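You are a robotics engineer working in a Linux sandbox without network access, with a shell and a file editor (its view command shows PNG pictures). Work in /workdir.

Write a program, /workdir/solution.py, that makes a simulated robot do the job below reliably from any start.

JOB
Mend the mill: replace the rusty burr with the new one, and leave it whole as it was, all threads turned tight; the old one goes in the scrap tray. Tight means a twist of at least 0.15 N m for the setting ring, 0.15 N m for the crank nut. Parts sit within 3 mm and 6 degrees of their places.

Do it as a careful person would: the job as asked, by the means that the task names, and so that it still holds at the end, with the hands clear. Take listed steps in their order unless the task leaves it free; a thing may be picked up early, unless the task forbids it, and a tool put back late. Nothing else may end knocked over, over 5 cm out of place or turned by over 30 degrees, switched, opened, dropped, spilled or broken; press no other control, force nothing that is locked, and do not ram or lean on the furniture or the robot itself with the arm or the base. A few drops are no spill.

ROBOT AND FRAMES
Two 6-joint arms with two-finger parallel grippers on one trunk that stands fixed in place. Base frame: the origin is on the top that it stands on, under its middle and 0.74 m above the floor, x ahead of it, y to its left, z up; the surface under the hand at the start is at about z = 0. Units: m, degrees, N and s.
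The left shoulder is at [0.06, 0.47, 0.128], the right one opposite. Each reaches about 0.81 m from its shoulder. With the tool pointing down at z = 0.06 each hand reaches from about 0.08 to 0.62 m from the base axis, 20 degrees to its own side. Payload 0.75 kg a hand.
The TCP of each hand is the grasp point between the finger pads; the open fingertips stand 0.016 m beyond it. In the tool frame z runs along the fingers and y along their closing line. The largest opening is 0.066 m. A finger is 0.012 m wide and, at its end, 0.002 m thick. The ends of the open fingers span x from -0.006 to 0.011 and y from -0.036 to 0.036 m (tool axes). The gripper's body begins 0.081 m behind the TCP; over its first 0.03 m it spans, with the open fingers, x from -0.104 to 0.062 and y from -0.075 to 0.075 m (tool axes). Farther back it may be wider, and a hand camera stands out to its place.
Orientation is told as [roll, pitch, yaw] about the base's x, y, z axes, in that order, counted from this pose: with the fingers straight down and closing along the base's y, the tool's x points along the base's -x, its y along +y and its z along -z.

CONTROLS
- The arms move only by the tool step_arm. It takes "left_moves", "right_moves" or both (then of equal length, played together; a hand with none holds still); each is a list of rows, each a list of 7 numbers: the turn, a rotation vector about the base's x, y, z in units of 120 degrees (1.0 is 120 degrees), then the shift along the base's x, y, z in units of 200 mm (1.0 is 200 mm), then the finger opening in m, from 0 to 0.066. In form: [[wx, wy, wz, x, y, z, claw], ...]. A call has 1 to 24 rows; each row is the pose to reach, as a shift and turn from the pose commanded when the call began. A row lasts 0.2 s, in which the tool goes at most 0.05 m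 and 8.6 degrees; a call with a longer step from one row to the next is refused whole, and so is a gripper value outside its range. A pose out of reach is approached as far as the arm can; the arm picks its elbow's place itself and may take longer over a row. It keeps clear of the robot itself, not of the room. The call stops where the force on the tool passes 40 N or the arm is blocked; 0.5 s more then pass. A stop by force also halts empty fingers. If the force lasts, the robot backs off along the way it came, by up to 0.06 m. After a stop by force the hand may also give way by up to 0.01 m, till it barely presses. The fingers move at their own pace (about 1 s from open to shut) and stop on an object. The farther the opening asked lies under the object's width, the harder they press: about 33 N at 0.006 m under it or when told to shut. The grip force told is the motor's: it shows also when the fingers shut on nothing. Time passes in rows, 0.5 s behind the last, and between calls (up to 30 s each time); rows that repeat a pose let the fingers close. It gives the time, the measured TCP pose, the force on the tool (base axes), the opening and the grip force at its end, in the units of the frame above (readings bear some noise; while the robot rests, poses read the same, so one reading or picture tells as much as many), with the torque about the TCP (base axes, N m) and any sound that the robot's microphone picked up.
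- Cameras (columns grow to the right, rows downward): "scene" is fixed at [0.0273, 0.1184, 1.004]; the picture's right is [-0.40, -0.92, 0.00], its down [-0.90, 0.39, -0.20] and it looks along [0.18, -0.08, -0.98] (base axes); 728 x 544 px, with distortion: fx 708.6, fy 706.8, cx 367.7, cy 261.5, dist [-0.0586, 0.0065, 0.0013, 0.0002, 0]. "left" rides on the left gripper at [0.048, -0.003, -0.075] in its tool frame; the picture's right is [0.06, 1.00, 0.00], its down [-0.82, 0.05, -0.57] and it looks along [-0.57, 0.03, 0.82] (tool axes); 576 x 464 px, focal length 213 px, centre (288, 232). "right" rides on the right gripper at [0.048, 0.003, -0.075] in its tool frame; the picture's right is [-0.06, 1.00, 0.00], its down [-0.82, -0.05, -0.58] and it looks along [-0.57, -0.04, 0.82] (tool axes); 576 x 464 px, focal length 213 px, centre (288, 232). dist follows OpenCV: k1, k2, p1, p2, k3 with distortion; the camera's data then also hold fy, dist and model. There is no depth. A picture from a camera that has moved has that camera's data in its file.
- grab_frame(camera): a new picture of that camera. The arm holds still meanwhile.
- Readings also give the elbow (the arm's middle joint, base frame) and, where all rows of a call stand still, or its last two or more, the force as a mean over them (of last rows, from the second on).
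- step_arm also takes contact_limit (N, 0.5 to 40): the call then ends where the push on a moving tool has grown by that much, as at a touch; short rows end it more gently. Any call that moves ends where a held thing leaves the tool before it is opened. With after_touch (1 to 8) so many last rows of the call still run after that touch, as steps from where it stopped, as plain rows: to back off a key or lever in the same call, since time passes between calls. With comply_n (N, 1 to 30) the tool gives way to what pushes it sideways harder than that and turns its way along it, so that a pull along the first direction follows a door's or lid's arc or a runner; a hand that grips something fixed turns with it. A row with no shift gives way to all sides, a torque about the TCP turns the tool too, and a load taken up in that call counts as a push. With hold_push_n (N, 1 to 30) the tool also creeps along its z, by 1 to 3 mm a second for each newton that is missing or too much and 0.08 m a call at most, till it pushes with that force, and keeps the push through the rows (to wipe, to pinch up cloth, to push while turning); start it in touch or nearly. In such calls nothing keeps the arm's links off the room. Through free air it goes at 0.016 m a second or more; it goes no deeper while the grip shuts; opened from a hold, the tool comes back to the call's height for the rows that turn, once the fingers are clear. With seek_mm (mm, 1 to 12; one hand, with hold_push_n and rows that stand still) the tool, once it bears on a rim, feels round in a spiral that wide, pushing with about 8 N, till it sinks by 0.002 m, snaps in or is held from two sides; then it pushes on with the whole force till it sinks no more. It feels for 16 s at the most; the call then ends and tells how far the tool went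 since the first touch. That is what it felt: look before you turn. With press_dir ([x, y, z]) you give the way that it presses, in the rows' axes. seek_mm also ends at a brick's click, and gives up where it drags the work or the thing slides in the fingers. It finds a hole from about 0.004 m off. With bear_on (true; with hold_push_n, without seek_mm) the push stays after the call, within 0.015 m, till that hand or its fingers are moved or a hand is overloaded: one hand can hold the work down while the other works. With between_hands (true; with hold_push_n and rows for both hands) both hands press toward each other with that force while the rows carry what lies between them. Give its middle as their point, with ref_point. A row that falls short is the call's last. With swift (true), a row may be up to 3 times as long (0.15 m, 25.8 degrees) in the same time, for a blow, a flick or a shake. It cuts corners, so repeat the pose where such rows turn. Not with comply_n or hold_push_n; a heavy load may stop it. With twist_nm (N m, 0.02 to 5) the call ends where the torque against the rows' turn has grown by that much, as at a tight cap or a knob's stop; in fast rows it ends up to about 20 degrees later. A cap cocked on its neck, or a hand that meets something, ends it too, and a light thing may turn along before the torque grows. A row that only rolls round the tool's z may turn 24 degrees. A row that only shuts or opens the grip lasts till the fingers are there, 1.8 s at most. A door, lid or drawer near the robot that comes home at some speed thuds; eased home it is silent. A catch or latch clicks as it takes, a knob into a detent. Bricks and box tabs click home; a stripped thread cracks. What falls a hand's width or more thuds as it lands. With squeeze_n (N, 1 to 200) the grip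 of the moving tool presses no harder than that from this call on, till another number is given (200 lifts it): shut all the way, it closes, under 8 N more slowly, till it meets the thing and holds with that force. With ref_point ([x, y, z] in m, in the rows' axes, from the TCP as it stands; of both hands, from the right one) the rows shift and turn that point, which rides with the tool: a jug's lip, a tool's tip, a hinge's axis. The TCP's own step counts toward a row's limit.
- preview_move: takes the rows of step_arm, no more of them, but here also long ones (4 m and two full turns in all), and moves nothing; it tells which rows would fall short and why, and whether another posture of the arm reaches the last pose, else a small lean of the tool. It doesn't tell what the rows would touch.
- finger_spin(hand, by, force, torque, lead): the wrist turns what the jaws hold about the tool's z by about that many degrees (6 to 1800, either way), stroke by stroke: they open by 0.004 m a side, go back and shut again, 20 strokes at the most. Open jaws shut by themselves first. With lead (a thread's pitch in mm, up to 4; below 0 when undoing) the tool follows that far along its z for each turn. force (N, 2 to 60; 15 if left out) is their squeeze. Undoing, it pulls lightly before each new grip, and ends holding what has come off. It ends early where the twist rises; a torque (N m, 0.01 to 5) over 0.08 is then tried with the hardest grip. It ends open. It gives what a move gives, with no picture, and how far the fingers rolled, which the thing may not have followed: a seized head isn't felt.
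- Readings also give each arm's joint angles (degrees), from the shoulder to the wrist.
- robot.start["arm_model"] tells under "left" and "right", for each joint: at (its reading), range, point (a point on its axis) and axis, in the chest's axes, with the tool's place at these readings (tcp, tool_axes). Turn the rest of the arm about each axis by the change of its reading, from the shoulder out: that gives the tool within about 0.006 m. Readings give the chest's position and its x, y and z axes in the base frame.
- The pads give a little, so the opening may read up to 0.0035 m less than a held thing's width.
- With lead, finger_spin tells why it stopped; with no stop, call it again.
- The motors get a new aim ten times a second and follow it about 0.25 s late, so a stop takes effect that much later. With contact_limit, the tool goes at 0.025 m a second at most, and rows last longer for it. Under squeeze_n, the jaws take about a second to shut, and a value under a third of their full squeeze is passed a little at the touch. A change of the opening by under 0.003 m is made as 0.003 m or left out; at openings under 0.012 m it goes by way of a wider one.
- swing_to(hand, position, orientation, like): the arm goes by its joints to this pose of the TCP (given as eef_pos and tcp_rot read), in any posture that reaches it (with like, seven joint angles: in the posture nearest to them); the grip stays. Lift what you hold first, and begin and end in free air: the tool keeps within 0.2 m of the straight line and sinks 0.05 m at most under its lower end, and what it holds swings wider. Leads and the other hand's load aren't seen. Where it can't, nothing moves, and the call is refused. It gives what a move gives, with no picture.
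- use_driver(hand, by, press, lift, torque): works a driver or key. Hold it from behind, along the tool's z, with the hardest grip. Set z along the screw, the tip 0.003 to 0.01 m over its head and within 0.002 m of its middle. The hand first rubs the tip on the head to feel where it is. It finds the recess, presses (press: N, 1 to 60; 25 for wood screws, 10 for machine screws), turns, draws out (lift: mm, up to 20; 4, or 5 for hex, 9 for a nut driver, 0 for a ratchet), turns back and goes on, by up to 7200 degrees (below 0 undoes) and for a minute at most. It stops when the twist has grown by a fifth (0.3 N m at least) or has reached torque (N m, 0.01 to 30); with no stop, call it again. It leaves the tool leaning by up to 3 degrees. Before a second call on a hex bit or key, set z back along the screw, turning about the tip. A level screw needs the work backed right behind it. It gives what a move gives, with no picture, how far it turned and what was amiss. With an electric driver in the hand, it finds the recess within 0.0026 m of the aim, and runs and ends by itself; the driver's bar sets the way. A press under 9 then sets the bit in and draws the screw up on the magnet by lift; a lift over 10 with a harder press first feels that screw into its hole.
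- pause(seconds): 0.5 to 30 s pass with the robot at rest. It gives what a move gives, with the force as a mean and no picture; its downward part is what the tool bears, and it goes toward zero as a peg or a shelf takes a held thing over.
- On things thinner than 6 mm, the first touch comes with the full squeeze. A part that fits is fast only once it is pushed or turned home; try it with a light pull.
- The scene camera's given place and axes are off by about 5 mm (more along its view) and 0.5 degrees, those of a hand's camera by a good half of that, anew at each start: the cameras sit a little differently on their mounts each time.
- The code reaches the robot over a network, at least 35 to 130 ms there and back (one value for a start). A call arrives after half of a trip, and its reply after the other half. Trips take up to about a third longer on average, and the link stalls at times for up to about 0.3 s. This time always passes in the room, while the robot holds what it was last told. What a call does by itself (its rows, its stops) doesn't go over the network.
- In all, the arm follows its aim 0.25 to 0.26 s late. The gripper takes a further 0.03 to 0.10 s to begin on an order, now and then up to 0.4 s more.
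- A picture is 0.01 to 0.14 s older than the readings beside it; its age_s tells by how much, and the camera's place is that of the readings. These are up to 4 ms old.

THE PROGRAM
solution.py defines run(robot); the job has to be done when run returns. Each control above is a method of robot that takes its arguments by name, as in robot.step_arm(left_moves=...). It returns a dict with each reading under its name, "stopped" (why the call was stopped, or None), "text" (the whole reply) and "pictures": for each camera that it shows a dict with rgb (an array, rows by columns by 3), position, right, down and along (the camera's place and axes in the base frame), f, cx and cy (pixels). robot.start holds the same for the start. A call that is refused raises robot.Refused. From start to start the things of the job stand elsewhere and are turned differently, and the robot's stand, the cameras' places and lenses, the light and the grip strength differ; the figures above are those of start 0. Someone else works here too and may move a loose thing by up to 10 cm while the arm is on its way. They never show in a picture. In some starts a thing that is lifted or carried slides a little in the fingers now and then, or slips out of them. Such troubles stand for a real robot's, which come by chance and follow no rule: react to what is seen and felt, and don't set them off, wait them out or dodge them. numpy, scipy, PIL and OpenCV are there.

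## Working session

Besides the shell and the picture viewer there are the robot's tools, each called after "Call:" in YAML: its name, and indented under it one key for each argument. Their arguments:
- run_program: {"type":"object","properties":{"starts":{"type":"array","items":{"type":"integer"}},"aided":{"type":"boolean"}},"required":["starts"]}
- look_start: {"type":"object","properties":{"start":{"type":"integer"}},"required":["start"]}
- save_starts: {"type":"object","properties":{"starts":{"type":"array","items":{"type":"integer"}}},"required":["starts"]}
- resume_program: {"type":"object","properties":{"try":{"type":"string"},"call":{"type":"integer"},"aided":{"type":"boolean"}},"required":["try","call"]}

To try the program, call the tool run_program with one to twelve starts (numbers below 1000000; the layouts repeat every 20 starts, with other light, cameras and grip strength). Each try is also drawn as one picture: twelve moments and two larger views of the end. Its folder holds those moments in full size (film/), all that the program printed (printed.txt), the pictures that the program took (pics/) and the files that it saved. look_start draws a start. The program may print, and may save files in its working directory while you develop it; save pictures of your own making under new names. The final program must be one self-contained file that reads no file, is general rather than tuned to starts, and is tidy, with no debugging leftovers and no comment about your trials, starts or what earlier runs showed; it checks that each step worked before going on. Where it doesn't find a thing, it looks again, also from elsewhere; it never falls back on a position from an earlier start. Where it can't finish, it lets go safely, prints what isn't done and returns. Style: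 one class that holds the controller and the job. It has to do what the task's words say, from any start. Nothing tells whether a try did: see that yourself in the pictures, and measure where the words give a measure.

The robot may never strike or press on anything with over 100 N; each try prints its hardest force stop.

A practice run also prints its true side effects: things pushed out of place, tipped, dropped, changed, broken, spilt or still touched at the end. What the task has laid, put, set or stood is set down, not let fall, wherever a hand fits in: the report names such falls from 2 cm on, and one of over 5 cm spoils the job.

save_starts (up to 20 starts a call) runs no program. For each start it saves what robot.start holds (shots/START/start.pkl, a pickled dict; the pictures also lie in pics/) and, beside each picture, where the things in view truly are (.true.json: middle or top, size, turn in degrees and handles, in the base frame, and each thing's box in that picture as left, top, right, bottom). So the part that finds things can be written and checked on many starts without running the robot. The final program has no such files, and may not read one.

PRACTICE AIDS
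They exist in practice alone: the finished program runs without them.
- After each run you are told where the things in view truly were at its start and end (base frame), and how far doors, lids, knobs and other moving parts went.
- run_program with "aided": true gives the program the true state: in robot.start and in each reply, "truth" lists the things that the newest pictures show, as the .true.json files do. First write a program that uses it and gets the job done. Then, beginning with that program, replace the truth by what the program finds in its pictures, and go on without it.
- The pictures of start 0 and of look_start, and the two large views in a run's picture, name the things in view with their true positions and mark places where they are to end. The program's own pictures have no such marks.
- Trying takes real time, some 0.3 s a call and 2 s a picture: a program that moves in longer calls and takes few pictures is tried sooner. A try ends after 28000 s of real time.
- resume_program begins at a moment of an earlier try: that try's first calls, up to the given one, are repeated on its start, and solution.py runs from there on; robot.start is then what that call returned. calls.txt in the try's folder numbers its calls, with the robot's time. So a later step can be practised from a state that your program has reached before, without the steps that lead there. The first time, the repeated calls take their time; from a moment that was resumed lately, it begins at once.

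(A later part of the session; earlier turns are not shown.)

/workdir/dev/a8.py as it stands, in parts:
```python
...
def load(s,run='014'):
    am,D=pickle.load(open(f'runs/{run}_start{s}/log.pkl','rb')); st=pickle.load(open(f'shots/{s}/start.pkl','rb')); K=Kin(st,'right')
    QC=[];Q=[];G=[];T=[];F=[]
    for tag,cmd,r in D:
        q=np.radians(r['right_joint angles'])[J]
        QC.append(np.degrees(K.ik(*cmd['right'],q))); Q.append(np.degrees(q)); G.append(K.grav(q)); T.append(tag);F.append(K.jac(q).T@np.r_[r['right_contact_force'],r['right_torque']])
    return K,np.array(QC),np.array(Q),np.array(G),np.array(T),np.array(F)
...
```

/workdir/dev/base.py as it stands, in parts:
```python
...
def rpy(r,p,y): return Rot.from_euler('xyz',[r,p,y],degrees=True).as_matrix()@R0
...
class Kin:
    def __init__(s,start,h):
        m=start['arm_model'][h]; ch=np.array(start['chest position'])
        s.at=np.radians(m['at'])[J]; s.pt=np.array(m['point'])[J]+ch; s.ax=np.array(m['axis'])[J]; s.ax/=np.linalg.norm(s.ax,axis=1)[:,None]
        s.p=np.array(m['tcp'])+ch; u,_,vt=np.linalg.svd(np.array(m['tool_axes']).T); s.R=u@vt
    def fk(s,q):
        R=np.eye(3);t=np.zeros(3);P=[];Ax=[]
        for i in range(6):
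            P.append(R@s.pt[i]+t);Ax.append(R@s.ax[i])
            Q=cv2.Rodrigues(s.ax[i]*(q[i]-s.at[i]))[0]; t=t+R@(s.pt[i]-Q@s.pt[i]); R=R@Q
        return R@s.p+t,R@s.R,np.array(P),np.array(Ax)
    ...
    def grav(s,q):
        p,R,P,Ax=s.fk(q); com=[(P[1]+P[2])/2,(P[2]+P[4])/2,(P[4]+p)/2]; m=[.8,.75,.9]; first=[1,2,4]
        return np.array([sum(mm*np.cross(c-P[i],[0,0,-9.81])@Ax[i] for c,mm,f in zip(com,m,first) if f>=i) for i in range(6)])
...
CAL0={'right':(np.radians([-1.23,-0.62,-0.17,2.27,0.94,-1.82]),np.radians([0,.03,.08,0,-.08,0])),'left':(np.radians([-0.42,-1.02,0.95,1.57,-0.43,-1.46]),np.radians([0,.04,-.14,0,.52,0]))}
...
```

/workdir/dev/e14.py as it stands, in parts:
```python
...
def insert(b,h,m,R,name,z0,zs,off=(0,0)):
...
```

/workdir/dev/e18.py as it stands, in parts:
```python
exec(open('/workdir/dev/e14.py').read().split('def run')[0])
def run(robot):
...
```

View /workdir/v/a.png

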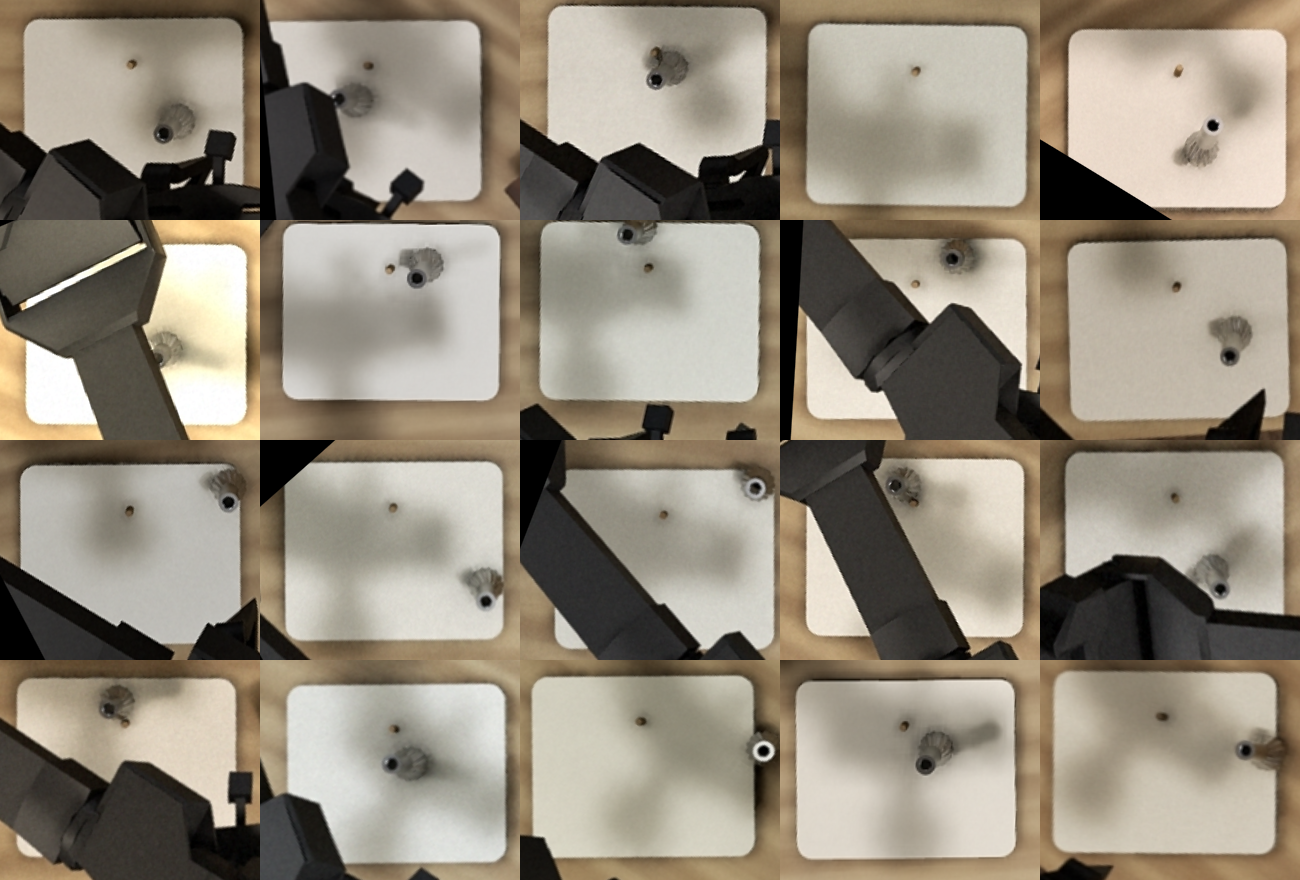

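```bash
mkdir -p /workdir/src && cd /workdir && cat > src/p1_head.py <<'EOF'
"""Mend the spice mill: swap its rusty burr for the new one and build it up again.

The right hand takes the mill apart, parks the parts on the board and puts them back; the left hand
lifts the rusty burr into the scrap tray. Things are found by fitting the outlines of simple solids
to the edges in the pictures. Every view of the mill also refines a calibration of the arm that
looks, since the motors' readings alone are off by more than the parts' play.

Poses are 4 x 4 matrices in the base frame; lengths are in metres and angles in radians, except in
the tables of shapes, which are in millimetres. A thing's frame lies in the middle of its foot.
"""
import cv2
import numpy as np
from scipy.spatial.transform import Rotation

MM = 1e-3
DEG = np.pi / 180


def frame(x=0.0, y=0.0, z=0.0, yaw=0.0):
    """An upright pose."""
    return twist([x, y, z, 0.0, 0.0, yaw])


def twist(six):
    """The pose that has a shift and a rotation vector."""
    pose = np.eye(4)
    pose[:3, :3] = cv2.Rodrigues(np.array(six[3:], float))[0]
    pose[:3, 3] = six[:3]
    return pose


def gap(start, end):
    """The shift and rotation vector from one pose to another, in the first one's axes."""
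    between = np.linalg.solve(start, end)
    return np.r_[between[:3, 3], Rotation.from_matrix(between[:3, :3]).as_rotvec()]


def apply(pose, points):
    """Points of a frame, told in the frame that its pose is given in."""
    return points @ pose[:3, :3].T + pose[:3, 3]


def wrap(angle):
    """The same direction within half a turn of zero."""
    return (angle + np.pi) % (2 * np.pi) - np.pi


def heading(pose):
    """The direction of a pose's x axis, seen from above."""
    return np.arctan2(pose[1, 0], pose[0, 0])


def lathe(*profile, x=0.0):
    """The corners of a round solid from its (radius, height) pairs."""
    turn = np.exp(2j * np.pi * np.arange(40) / 40)
    return np.concatenate([np.c_[x + r * turn.real, r * turn.imag, np.full(40, z)] for r, z in profile]) * MM


def slab(half_x, half_y, low, high, corner=0.0, x=0.0):
    """The corners of a block, rounded at its upright edges if asked."""
    rim = lathe((corner, low), (corner, high))[::1 if corner else 40]
    return np.concatenate([rim + np.array([x + i * (half_x - corner), j * (half_y - corner), 0]) * MM
                           for i in (-1, 1) for j in (-1, 1)])


# A shape is a list of convex pieces from the bottom up: (colour, how it looks against what lies
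# around it, corners). Pieces of one colour show no edge against each other.
DARK, LIGHT, ANY, HIDING = 1, -1, 0, None
BURR = [('flutes', ANY, lathe((17.3, 0), (17.3, 1.5), (10, 20))),
        ('flutes', ANY, lathe((9.7, 20), (9.7, 42))),
        ('top', ANY, lathe((9.7, 42))),
        ('bore', DARK, lathe((5.5, 42)))]
SHAPES = {
    'mill': [('wood', DARK, slab(60, 60, 0.8, 9)),
             ('wood', DARK, slab(50, 50, 9, 61.5)),
             ('wood', DARK, slab(57, 57, 61.5, 66.5)),
             ('wood', HIDING, lathe((25, 68), (36, 82), (46.7, 96))),
             ('wood', DARK, lathe((46.7, 96))),
             ('bowl', DARK, lathe((43.7, 96))),
             ('shaft', HIDING, lathe((5, 90), (5, 148), (3, 160)))],
    'rusty burr': BURR,
    'new burr': BURR,
    'spring': [('coil', ANY, lathe((7.9, 0), (7.9, 15.5)))],
    'ring': [('side', ANY, lathe((15, 0), (15, 10))),
             ('top', ANY, lathe((14.8, 10))),
             ('bore', ANY, lathe((5.2, 10)))],
    'crank': [('iron', DARK, lathe((9.5, 0), (9.5, 12))),
              ('iron', DARK, slab(44, 5.5, 7, 12, x=44)),
              ('bore', ANY, lathe((4.6, 12))),
              ('knob', ANY, lathe((5, 14), (12, 30), (7, 40), x=82))],
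    'nut': [('brass', ANY, lathe((8, 0), (8, 11))),
            ('brass', ANY, lathe((12, 11), (12, 20), (8, 22), (1, 23)))],
    'board': [('white', LIGHT, slab(110, 90, 8, 8, corner=12))],
    'tray': [('teal', ANY, slab(55, 45, 24, 24, corner=12))],
}
FINGER = np.array([(11, 0, 16), (11, 3, 16), (-6, 0, 16), (-6, 3, 16),
                   (22, 0, -70), (22, 60, -70), (-22, 0, -70), (-22, 60, -70)]) * MM
EOF
cat > src/p3_vision.py <<'EOF'
    # ---- outlines and edges

    @staticmethod
    def project(view, points):
        """The pixels at which a view shows points of the base frame."""
        local = (points - view['pose'][:3, 3]) @ view['pose'][:3, :3]
        depth = np.maximum(local[..., 2], 2 * MM)
        x, y = local[..., 0] / depth, local[..., 1] / depth
        if view['dist'] is not None:
            k1, k2, p1, p2, k3 = view['dist']
            r2 = x * x + y * y
            gain = 1 + r2 * (k1 + r2 * (k2 + r2 * k3))
            x, y = (x * gain + 2 * p1 * x * y + p2 * (r2 + 2 * x * x),
                    y * gain + 2 * p2 * x * y + p1 * (r2 + 2 * y * y))
        return np.stack([x, y], -1) * view['focal'] + view['centre']

    @staticmethod
    def back_project(view, pixels, height):
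        """The points at this height that a view shows at these pixels."""
        flat = (np.reshape(pixels, (-1, 1, 2)) - view['centre']) / view['focal']
        if view['dist'] is not None:
            flat = cv2.undistortPoints(flat, np.eye(3), np.array(view['dist']))
        rays = np.c_[flat[:, 0], np.ones(len(flat))] @ view['pose'][:3, :3].T
        eye = view['pose'][:3, 3]
        return eye + rays * ((height - eye[2]) / np.minimum(rays[:, 2], -1e-3))[:, None]

    def hull(self, view, points):
        """A convex solid's outline in a view: its corners, their pixels and the sides' outward normals."""
        pixels = self.project(view, points)
        order = cv2.convexHull(pixels.astype(np.float32), returnPoints=False)[:, 0]
        sides = np.roll(pixels[order], -1, 0) - pixels[order]
        normals = sides[:, ::-1] * (1, -1) / (np.hypot(*sides.T)[:, None] + 1e-9)
        return order, pixels[order], normals

    @staticmethod
    def outside(hull, pixels):
        """How far pixels lie outside a hull; below zero they are in it."""
        _, corners, normals = hull
        return (pixels @ normals.T - (corners * normals).sum(1)).max(1)

    def outline(self, view, shape, pose):
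        """Samples along the edges that a view should show: points of the shape, normals and contrasts."""
        hulls = [self.hull(view, apply(pose, corners)) for _, _, corners in shape]
        size = np.array(view['image'].shape[1::-1])
        samples = []
        for index, (colour, contrast, corners) in enumerate(shape):
            if contrast is HIDING:
                continue
            order, pixels, normals = hulls[index]
            along = np.r_[0, np.cumsum(np.hypot(*(np.roll(pixels, -1, 0) - pixels).T))]
            marks = np.interp(np.arange(0.5, along[-1], max(1.5, along[-1] / 250)), along, np.arange(len(along)))
            side, share = marks.astype(int), (marks % 1)[:, None]
            points = corners[order[side]] * (1 - share) + corners[np.roll(order, -1)[side]] * share
            pixels = self.project(view, apply(pose, points))
            shown = ((pixels > 4) & (pixels < size - 5)).all(1)
            for other, hull in enumerate(hulls):
                if other != index and shape[other][0] == colour:
                    shown &= self.outside(hull, pixels) > -0.3
                elif other > index:
                    shown &= self.outside(hull, pixels) > 1.2
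            for hull in view['covered']:
                shown &= self.outside(hull, pixels) > 1.5
            samples.append(np.c_[points, normals[side], np.full(len(side), contrast)][shown])
        samples = np.concatenate(samples)
        return samples[:, :3], samples[:, 3:5], samples[:, 5]

    @staticmethod
    def edges(view, pixels, normals, contrasts, reach):
        """The nearest clear edge along each normal: its pixel, and whether there is one."""
        steps = np.arange(-reach - 1.5, reach + 1.51, 0.25)
        lines = pixels[:, None] + steps[:, None] * normals[:, None]
        across = normals[:, None, ::-1] * (-1, 1)
        colours = sum(cv2.remap(view['image'], (lines + side * across).astype(np.float32), None, cv2.INTER_LINEAR,
                                borderMode=cv2.BORDER_REPLICATE) for side in (-1, 0, 1)) / 3
        change = colours[:, 6:] - colours[:, :-6]
        strength = np.where(contrasts[:, None] == ANY, np.sqrt((change ** 2).mean(2)),
                            contrasts[:, None] * change.mean(2))
        relative = strength / (colours[:, 3:-3].mean(2) + 25)
        steps, rows = steps[3:-3], np.arange(len(pixels))
        peaks = (strength[:, 2:-2] >= strength[:, :-4]) & (strength[:, 2:-2] >= strength[:, 4:])
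        best = (relative[:, 2:-2] * peaks * np.exp(-0.4 * (steps[2:-2] / reach) ** 2)).argmax(1) + 2
        before, top, after = (strength[rows, best + shift] for shift in (-2, 0, 2))
        offset = steps[best] + np.clip(0.25 * (before - after) / np.minimum(before - 2 * top + after, -1e-6), -0.5, 0.5)
        return pixels + offset[:, None] * normals, peaks[rows, best - 2] & (relative[rows, best] > 0.06)

    def fit(self, views, shape, guess, spread, reaches=(4, 3, 2, 1.5)):
        """Fit a shape to the edges in some views, given the guess's covariance in the shape's axes.

        Returns the pose, the share of the outline that lies on edges, and the pose's covariance.
        """
        prior = np.linalg.inv(spread)
        six, matched, total, information = np.zeros(6), 0, 0, prior
        for reach in reaches:
            found, total = [], 0
            for view in views:
                pose = guess @ twist(six)
                points, normals, contrasts = self.outline(view, shape, pose)
                if len(points):
                    pixels, clear = self.edges(view, self.project(view, apply(pose, points)), normals, contrasts, reach)
                    found.append((view, points[clear], normals[clear], pixels[clear]))
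                    total += len(points)
            if total < 15:
                return guess, 0.0, spread

            def misses(change):
                moved = guess @ twist(change)
                return np.concatenate([((self.project(view, apply(moved, points)) - pixels) * normals).sum(1)
                                       for view, points, normals, pixels in found])

            miss = misses(six)
            slope = np.stack([(misses(six + step) - miss) / 1e-5 for step in np.eye(6) * 1e-5], 1)
            for scale in (reach, reach / 2, reach / 3, reach / 4, reach / 4):
                weighted = slope.T / (1 + (miss / scale) ** 2) / 0.7 ** 2
                information = prior + weighted @ slope
                change = -np.linalg.solve(information, weighted @ miss + prior @ six)
                six, miss = six + change, miss + slope @ change
            matched = (np.abs(miss) < 0.7).sum()
        return guess @ twist(six), matched / total, np.linalg.inv(information)

    @staticmethod
    def edge_fields(view, blur):
        """A view's edge directions as complex numbers: signed by brightness, and unsigned at twice the angle."""
        if blur not in view['fields']:
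            image = cv2.GaussianBlur(np.log(view['image'] + 25), (0, 0), blur)
            slope = (cv2.Sobel(image, -1, 1, 0) + 1j * cv2.Sobel(image, -1, 0, 1)) / 8 * blur
            signed = slope.mean(2)
            view['fields'][blur] = np.stack([signed / (np.abs(signed) + 0.04),
                                             (slope ** 2).mean(2) / ((np.abs(slope) ** 2).mean(2) + 0.03 ** 2)])
        return view['fields'][blur]

    def scan(self, view, shape, guess, span, turns=(0.0,), blur=1.0):
        """Slide and turn a shape over the level round a guess; returns (score, pose) of each tile, the best first."""
        fields = self.edge_fields(view, blur)
        step = blur * np.linalg.norm(guess[:3, 3] - view['pose'][:3, 3]) / view['focal'][0]
        tiles = int(np.ceil(span / (10 * step)))
        middles = (np.arange(tiles) * 2 + 1 - tiles) * span / tiles
        ticks = np.arange(-(span / tiles // step), span / tiles // step + 1) * step
        shifts = np.stack(np.meshgrid(ticks, ticks, 0.0), -1).reshape(-1, 3)
        results = [(0.0, guess)]
        for start in (frame(x, y) @ guess @ frame(yaw=turn) for x in middles for y in middles for turn in turns):
            points, normals, contrasts = self.outline(view, shape, start)
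            if len(points) < 15:
                continue
            points, normals, contrasts = (item[::1 + len(item) // 150] for item in (points, normals, contrasts))
            pixels = self.project(view, apply(start, points) + shifts[:, None]).round().astype(int)
            ways = normals[:, 0] - 1j * normals[:, 1]
            seen = fields[(contrasts == ANY).astype(int), pixels[..., 1].clip(0, fields.shape[1] - 1),
                          pixels[..., 0].clip(0, fields.shape[2] - 1)]
            scores = (seen * np.where(contrasts == ANY, ways ** 2, ways * contrasts)).real.sum(1) / (len(ways) + 8)
            results.append((scores.max(), frame(*shifts[scores.argmax()]) @ start))
        return sorted(results, key=lambda result: -result[0])

EOF
cat > dev/vt.py <<'EOF'
import sys,json,glob,pickle,time,numpy as np,cv2
sys.path.insert(0,'/workdir/dev')
src=open('/workdir/src/p1_head.py').read()+'\nclass V:\n'+open('/workdir/src/p3_vision.py').read()
exec(src)
np.set_printoptions(precision=2,suppress=True,linewidth=200,sign=" ")
def mont(ims,cols,out):
    ims=list(ims)
    while len(ims)%cols: ims.append(ims[0]*0)
    cv2.imwrite(out,np.vstack([np.hstack(ims[i:i+cols]) for i in range(0,len(ims),cols)])[...,::-1])
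def mkview(p,pose=None):
    T=np.eye(4); T[:3,:3]=Rotation.from_matrix(np.array([p['right'],p['down'],p['along']]).T).as_matrix(); T[:3,3]=p['position']
    return dict(image=p['rgb'].astype(np.float32),pose=T if pose is None else pose,focal=np.array([p['f'],p.get('fy',p['f'])]),centre=np.array([p['cx'],p['cy']])-.5,dist=p.get('dist'),covered=[],fields={})
def draw(v,view,shape,pose,sz=400,txt='',gamma=.7,pad=.62,cov=False):
    P,n,c=v.outline(view,shape,pose); x=v.project(view,apply(pose,P)); al=v.project(view,apply(pose,np.concatenate([s[2] for s in shape]))) if len(x)<5 else x
    m=(al.min(0)+al.max(0))/2; r=max((al.max(0)-al.min(0)).max()*pad,12); k=sz/2/r
    M=np.array([[k,0,sz/2-k*m[0]],[0,k,sz/2-k*m[1]]]); im=cv2.warpAffine((255*(view['image']/255.)**gamma).astype(np.uint8),M,(sz,sz),flags=cv2.INTER_CUBIC)
    for q in x: cv2.circle(im,tuple(int(16*a) for a in M@[*q,1]),16,(0,255,0),-1,cv2.LINE_AA,4)
    if cov:
        for h in view['covered']: cv2.polylines(im,[(np.c_[h[1],np.ones(len(h[1]))]@M.T).clip(-9000,9000).astype(np.int32)],True,(255,0,255),1)
    cv2.putText(im,txt,(3,14),0,.45,(0,255,255)); return im
EOF
cat > dev/a11.py <<'EOF'
from vt import *
import base
v=V(); st=pickle.load(open('/workdir/shots/0/start.pkl','rb')); K=base.Kin(st,'right')
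def P4(p,R): T=np.eye(4);T[:3,:3]=R;T[:3,3]=p;return T
TN={'new burr':'new burr','rusty burr':'rusty burr','spring':'mill spring','ring':'setting ring','crank':'mill crank','nut':'crank nut','mill':'spice mill box'}
def getview(e):
    r=e['read'];q=np.radians(r['right_joint angles'])[base.J]; dq=base.CAL0['right'][0]+base.CAL0['right'][1]*K.grav(q)
    D=P4(*K.fk(q+dq)[:2])@np.linalg.inv(P4(*K.fk(q)[:2])); vw=mkview(e['pic']); vw['pose']=D@vw['pose']
    tool=D@P4(r['right_eef_pos'],base.rpy(*r['right_tcp_rot'])); w=r['right_width']
    vw['covered']=[v.hull(vw,apply(tool,(FINGER+[0,w/2,0])*[1,s,1])) for s in(-1,1)]; return vw,tool
def tpose(e,name):
    t=[x for x in e['truth'] if x['name']==TN[name] and 'centre' in x][0]; T=frame(*t['centre'][:2],t['foot_top_z'][0],t['yaw']*DEG)
    return T@frame(-.042) if name=='crank' else T
if __name__=='__main__':
  ims=[]
  for run,i,name in [('015',1,'new burr'),('015',6,'spring'),('015',11,'ring'),('017',1,'crank'),('017',6,'nut'),('015',0,'new burr'),('015',5,'spring'),('015',10,'ring'),('017',0,'crank'),('017',5,'nut'),('013',17,'rusty burr'),('017',3,'crank'),('013',18,'mill'),('015',11,'mill'),('015',0,'crank'),('013',17,'nut')]:
    e=pickle.load(open(f'/workdir/runs/{run}_start0/log.pkl','rb'))[i]; vw,tool=getview(e); T=tpose(e,name); t0=time.time()
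    sc=v.scan(vw,SHAPES[name],T,.008,blur=1.5); t1=time.time()
    P,q,S=v.fit([vw],SHAPES[name],sc[0][1],np.diag([.004,.004,.004,.03,.03,.05])**2)
    print(run,i,name,'score %.2f q %.2f'%(sc[0][0],q),gap(T,P)*[1e3,1e3,1e3,57,57,57],np.sqrt(np.diag(S))*[1e3,1e3,1e3,57,57,57],'%.2f %.2f'%(t1-t0,time.time()-t1))
    ims.append(draw(v,vw,SHAPES[name],P,txt=f'{run}:{i} {name} {q:.2f}',cov=True))
  mont(ims,4,'/workdir/v/a.png')
EOF
python3 dev/a11.py
```

```text
015 1 new burr score 0.72 q 0.66 [-3.22 -2.45  0.23  0.22  0.55 -0.96] [ 0.1   0.14  0.29  0.2   0.17  2.33] 0.05 0.01
015 6 spring score 0.44 q 0.71 [-0.43  1.6  -5.45 -0.75 -0.84 -0.32] [ 0.43  0.16  0.99  0.88  1.53  2.75] 0.04 0.00
015 11 ring score 0.70 q 0.73 [-0.65  3.11  1.26  0.89  1.25  0.05] [ 0.09  0.14  0.25  0.47  0.52  1.96] 0.04 0.01
017 1 crank score 0.62 q 0.65 [-2.33  2.03  0.37  0.18 -0.28 -0.31] [ 0.18  0.08  0.32  0.41  0.21  0.1 ] 0.04 0.01
017 6 nut score 0.48 q 0.67 [-2.05 -3.12 -7.46  0.28  0.2   0.32] [ 0.43  0.43  0.39  1.54  1.47  2.6 ] 0.03 0.00
015 0 new burr score 0.59 q 0.74 [-4.59 -2.46  2.53 -0.54 -0.03 -0.1 ] [ 0.12  0.16  0.56  0.23  0.2   2.46] 0.03 0.01
015 5 spring score 0.49 q 0.59 [-1.82  2.31 -7.68  1.29 -0.46  0.33] [ 0.46  0.24  1.73  0.93  1.37  2.8 ] 0.03 0.00
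015 10 ring score 0.68 q 0.84 [ 1.25  5.29  3.44  0.41 -0.34  0.09] [ 0.15  0.15  0.43  0.69  0.82  2.24] 0.04 0.01
017 0 crank score 0.68 q 0.74 [-3.77  3.01  1.95 -0.45 -0.2  -1.01] [ 0.22  0.09  0.52  0.47  0.37  0.11] 0.03 0.01
017 5 nut score 0.65 q 0.79 [ 5.92  1.74  5.24 -0.17  0.02 -0.9 ] [ 0.36  0.36  0.52  1.37  1.39  2.52] 0.03 0.00
013 17 rusty burr score 0.71 q 0.85 [-2.1   3.61  0.28 -0.32 -0.43 -0.64] [ 0.13  0.08  0.4   0.14  0.19  2.26] 0.03 0.01
017 3 crank score 0.52 q 0.67 [-3.9   1.4   9.3  -0.73  5.59 -0.24] [ 0.26  0.1   0.67  0.6   0.42  0.12] 0.03 0.01
013 18 mill score 0.65 q 0.88 [-1.83  1.64  0.35 -0.27 -0.79 -0.11] [ 0.19  0.23  0.14  0.17  0.14  0.09] 0.03 0.02
015 11 mill score 0.61 q 0.75 [ 0.28 -2.22  0.7   0.69  0.45 -0.  ] [ 0.2   0.19  0.2   0.14  0.15  0.08] 0.04 0.02
015 0 crank score 0.76 q 0.57 [-5.92 -1.43  1.48 -4.48 -1.81 -2.63] [ 1.61  1.18  1.88  1.02  1.28  0.96] 0.03 0.01
013 17 nut score 0.61 q 0.82 [ 5.2   2.45  3.86 -2.36  0.32 -0.  ] [ 0.52  0.24  0.75  0.94  1.04  2.69] 0.03 0.00
```

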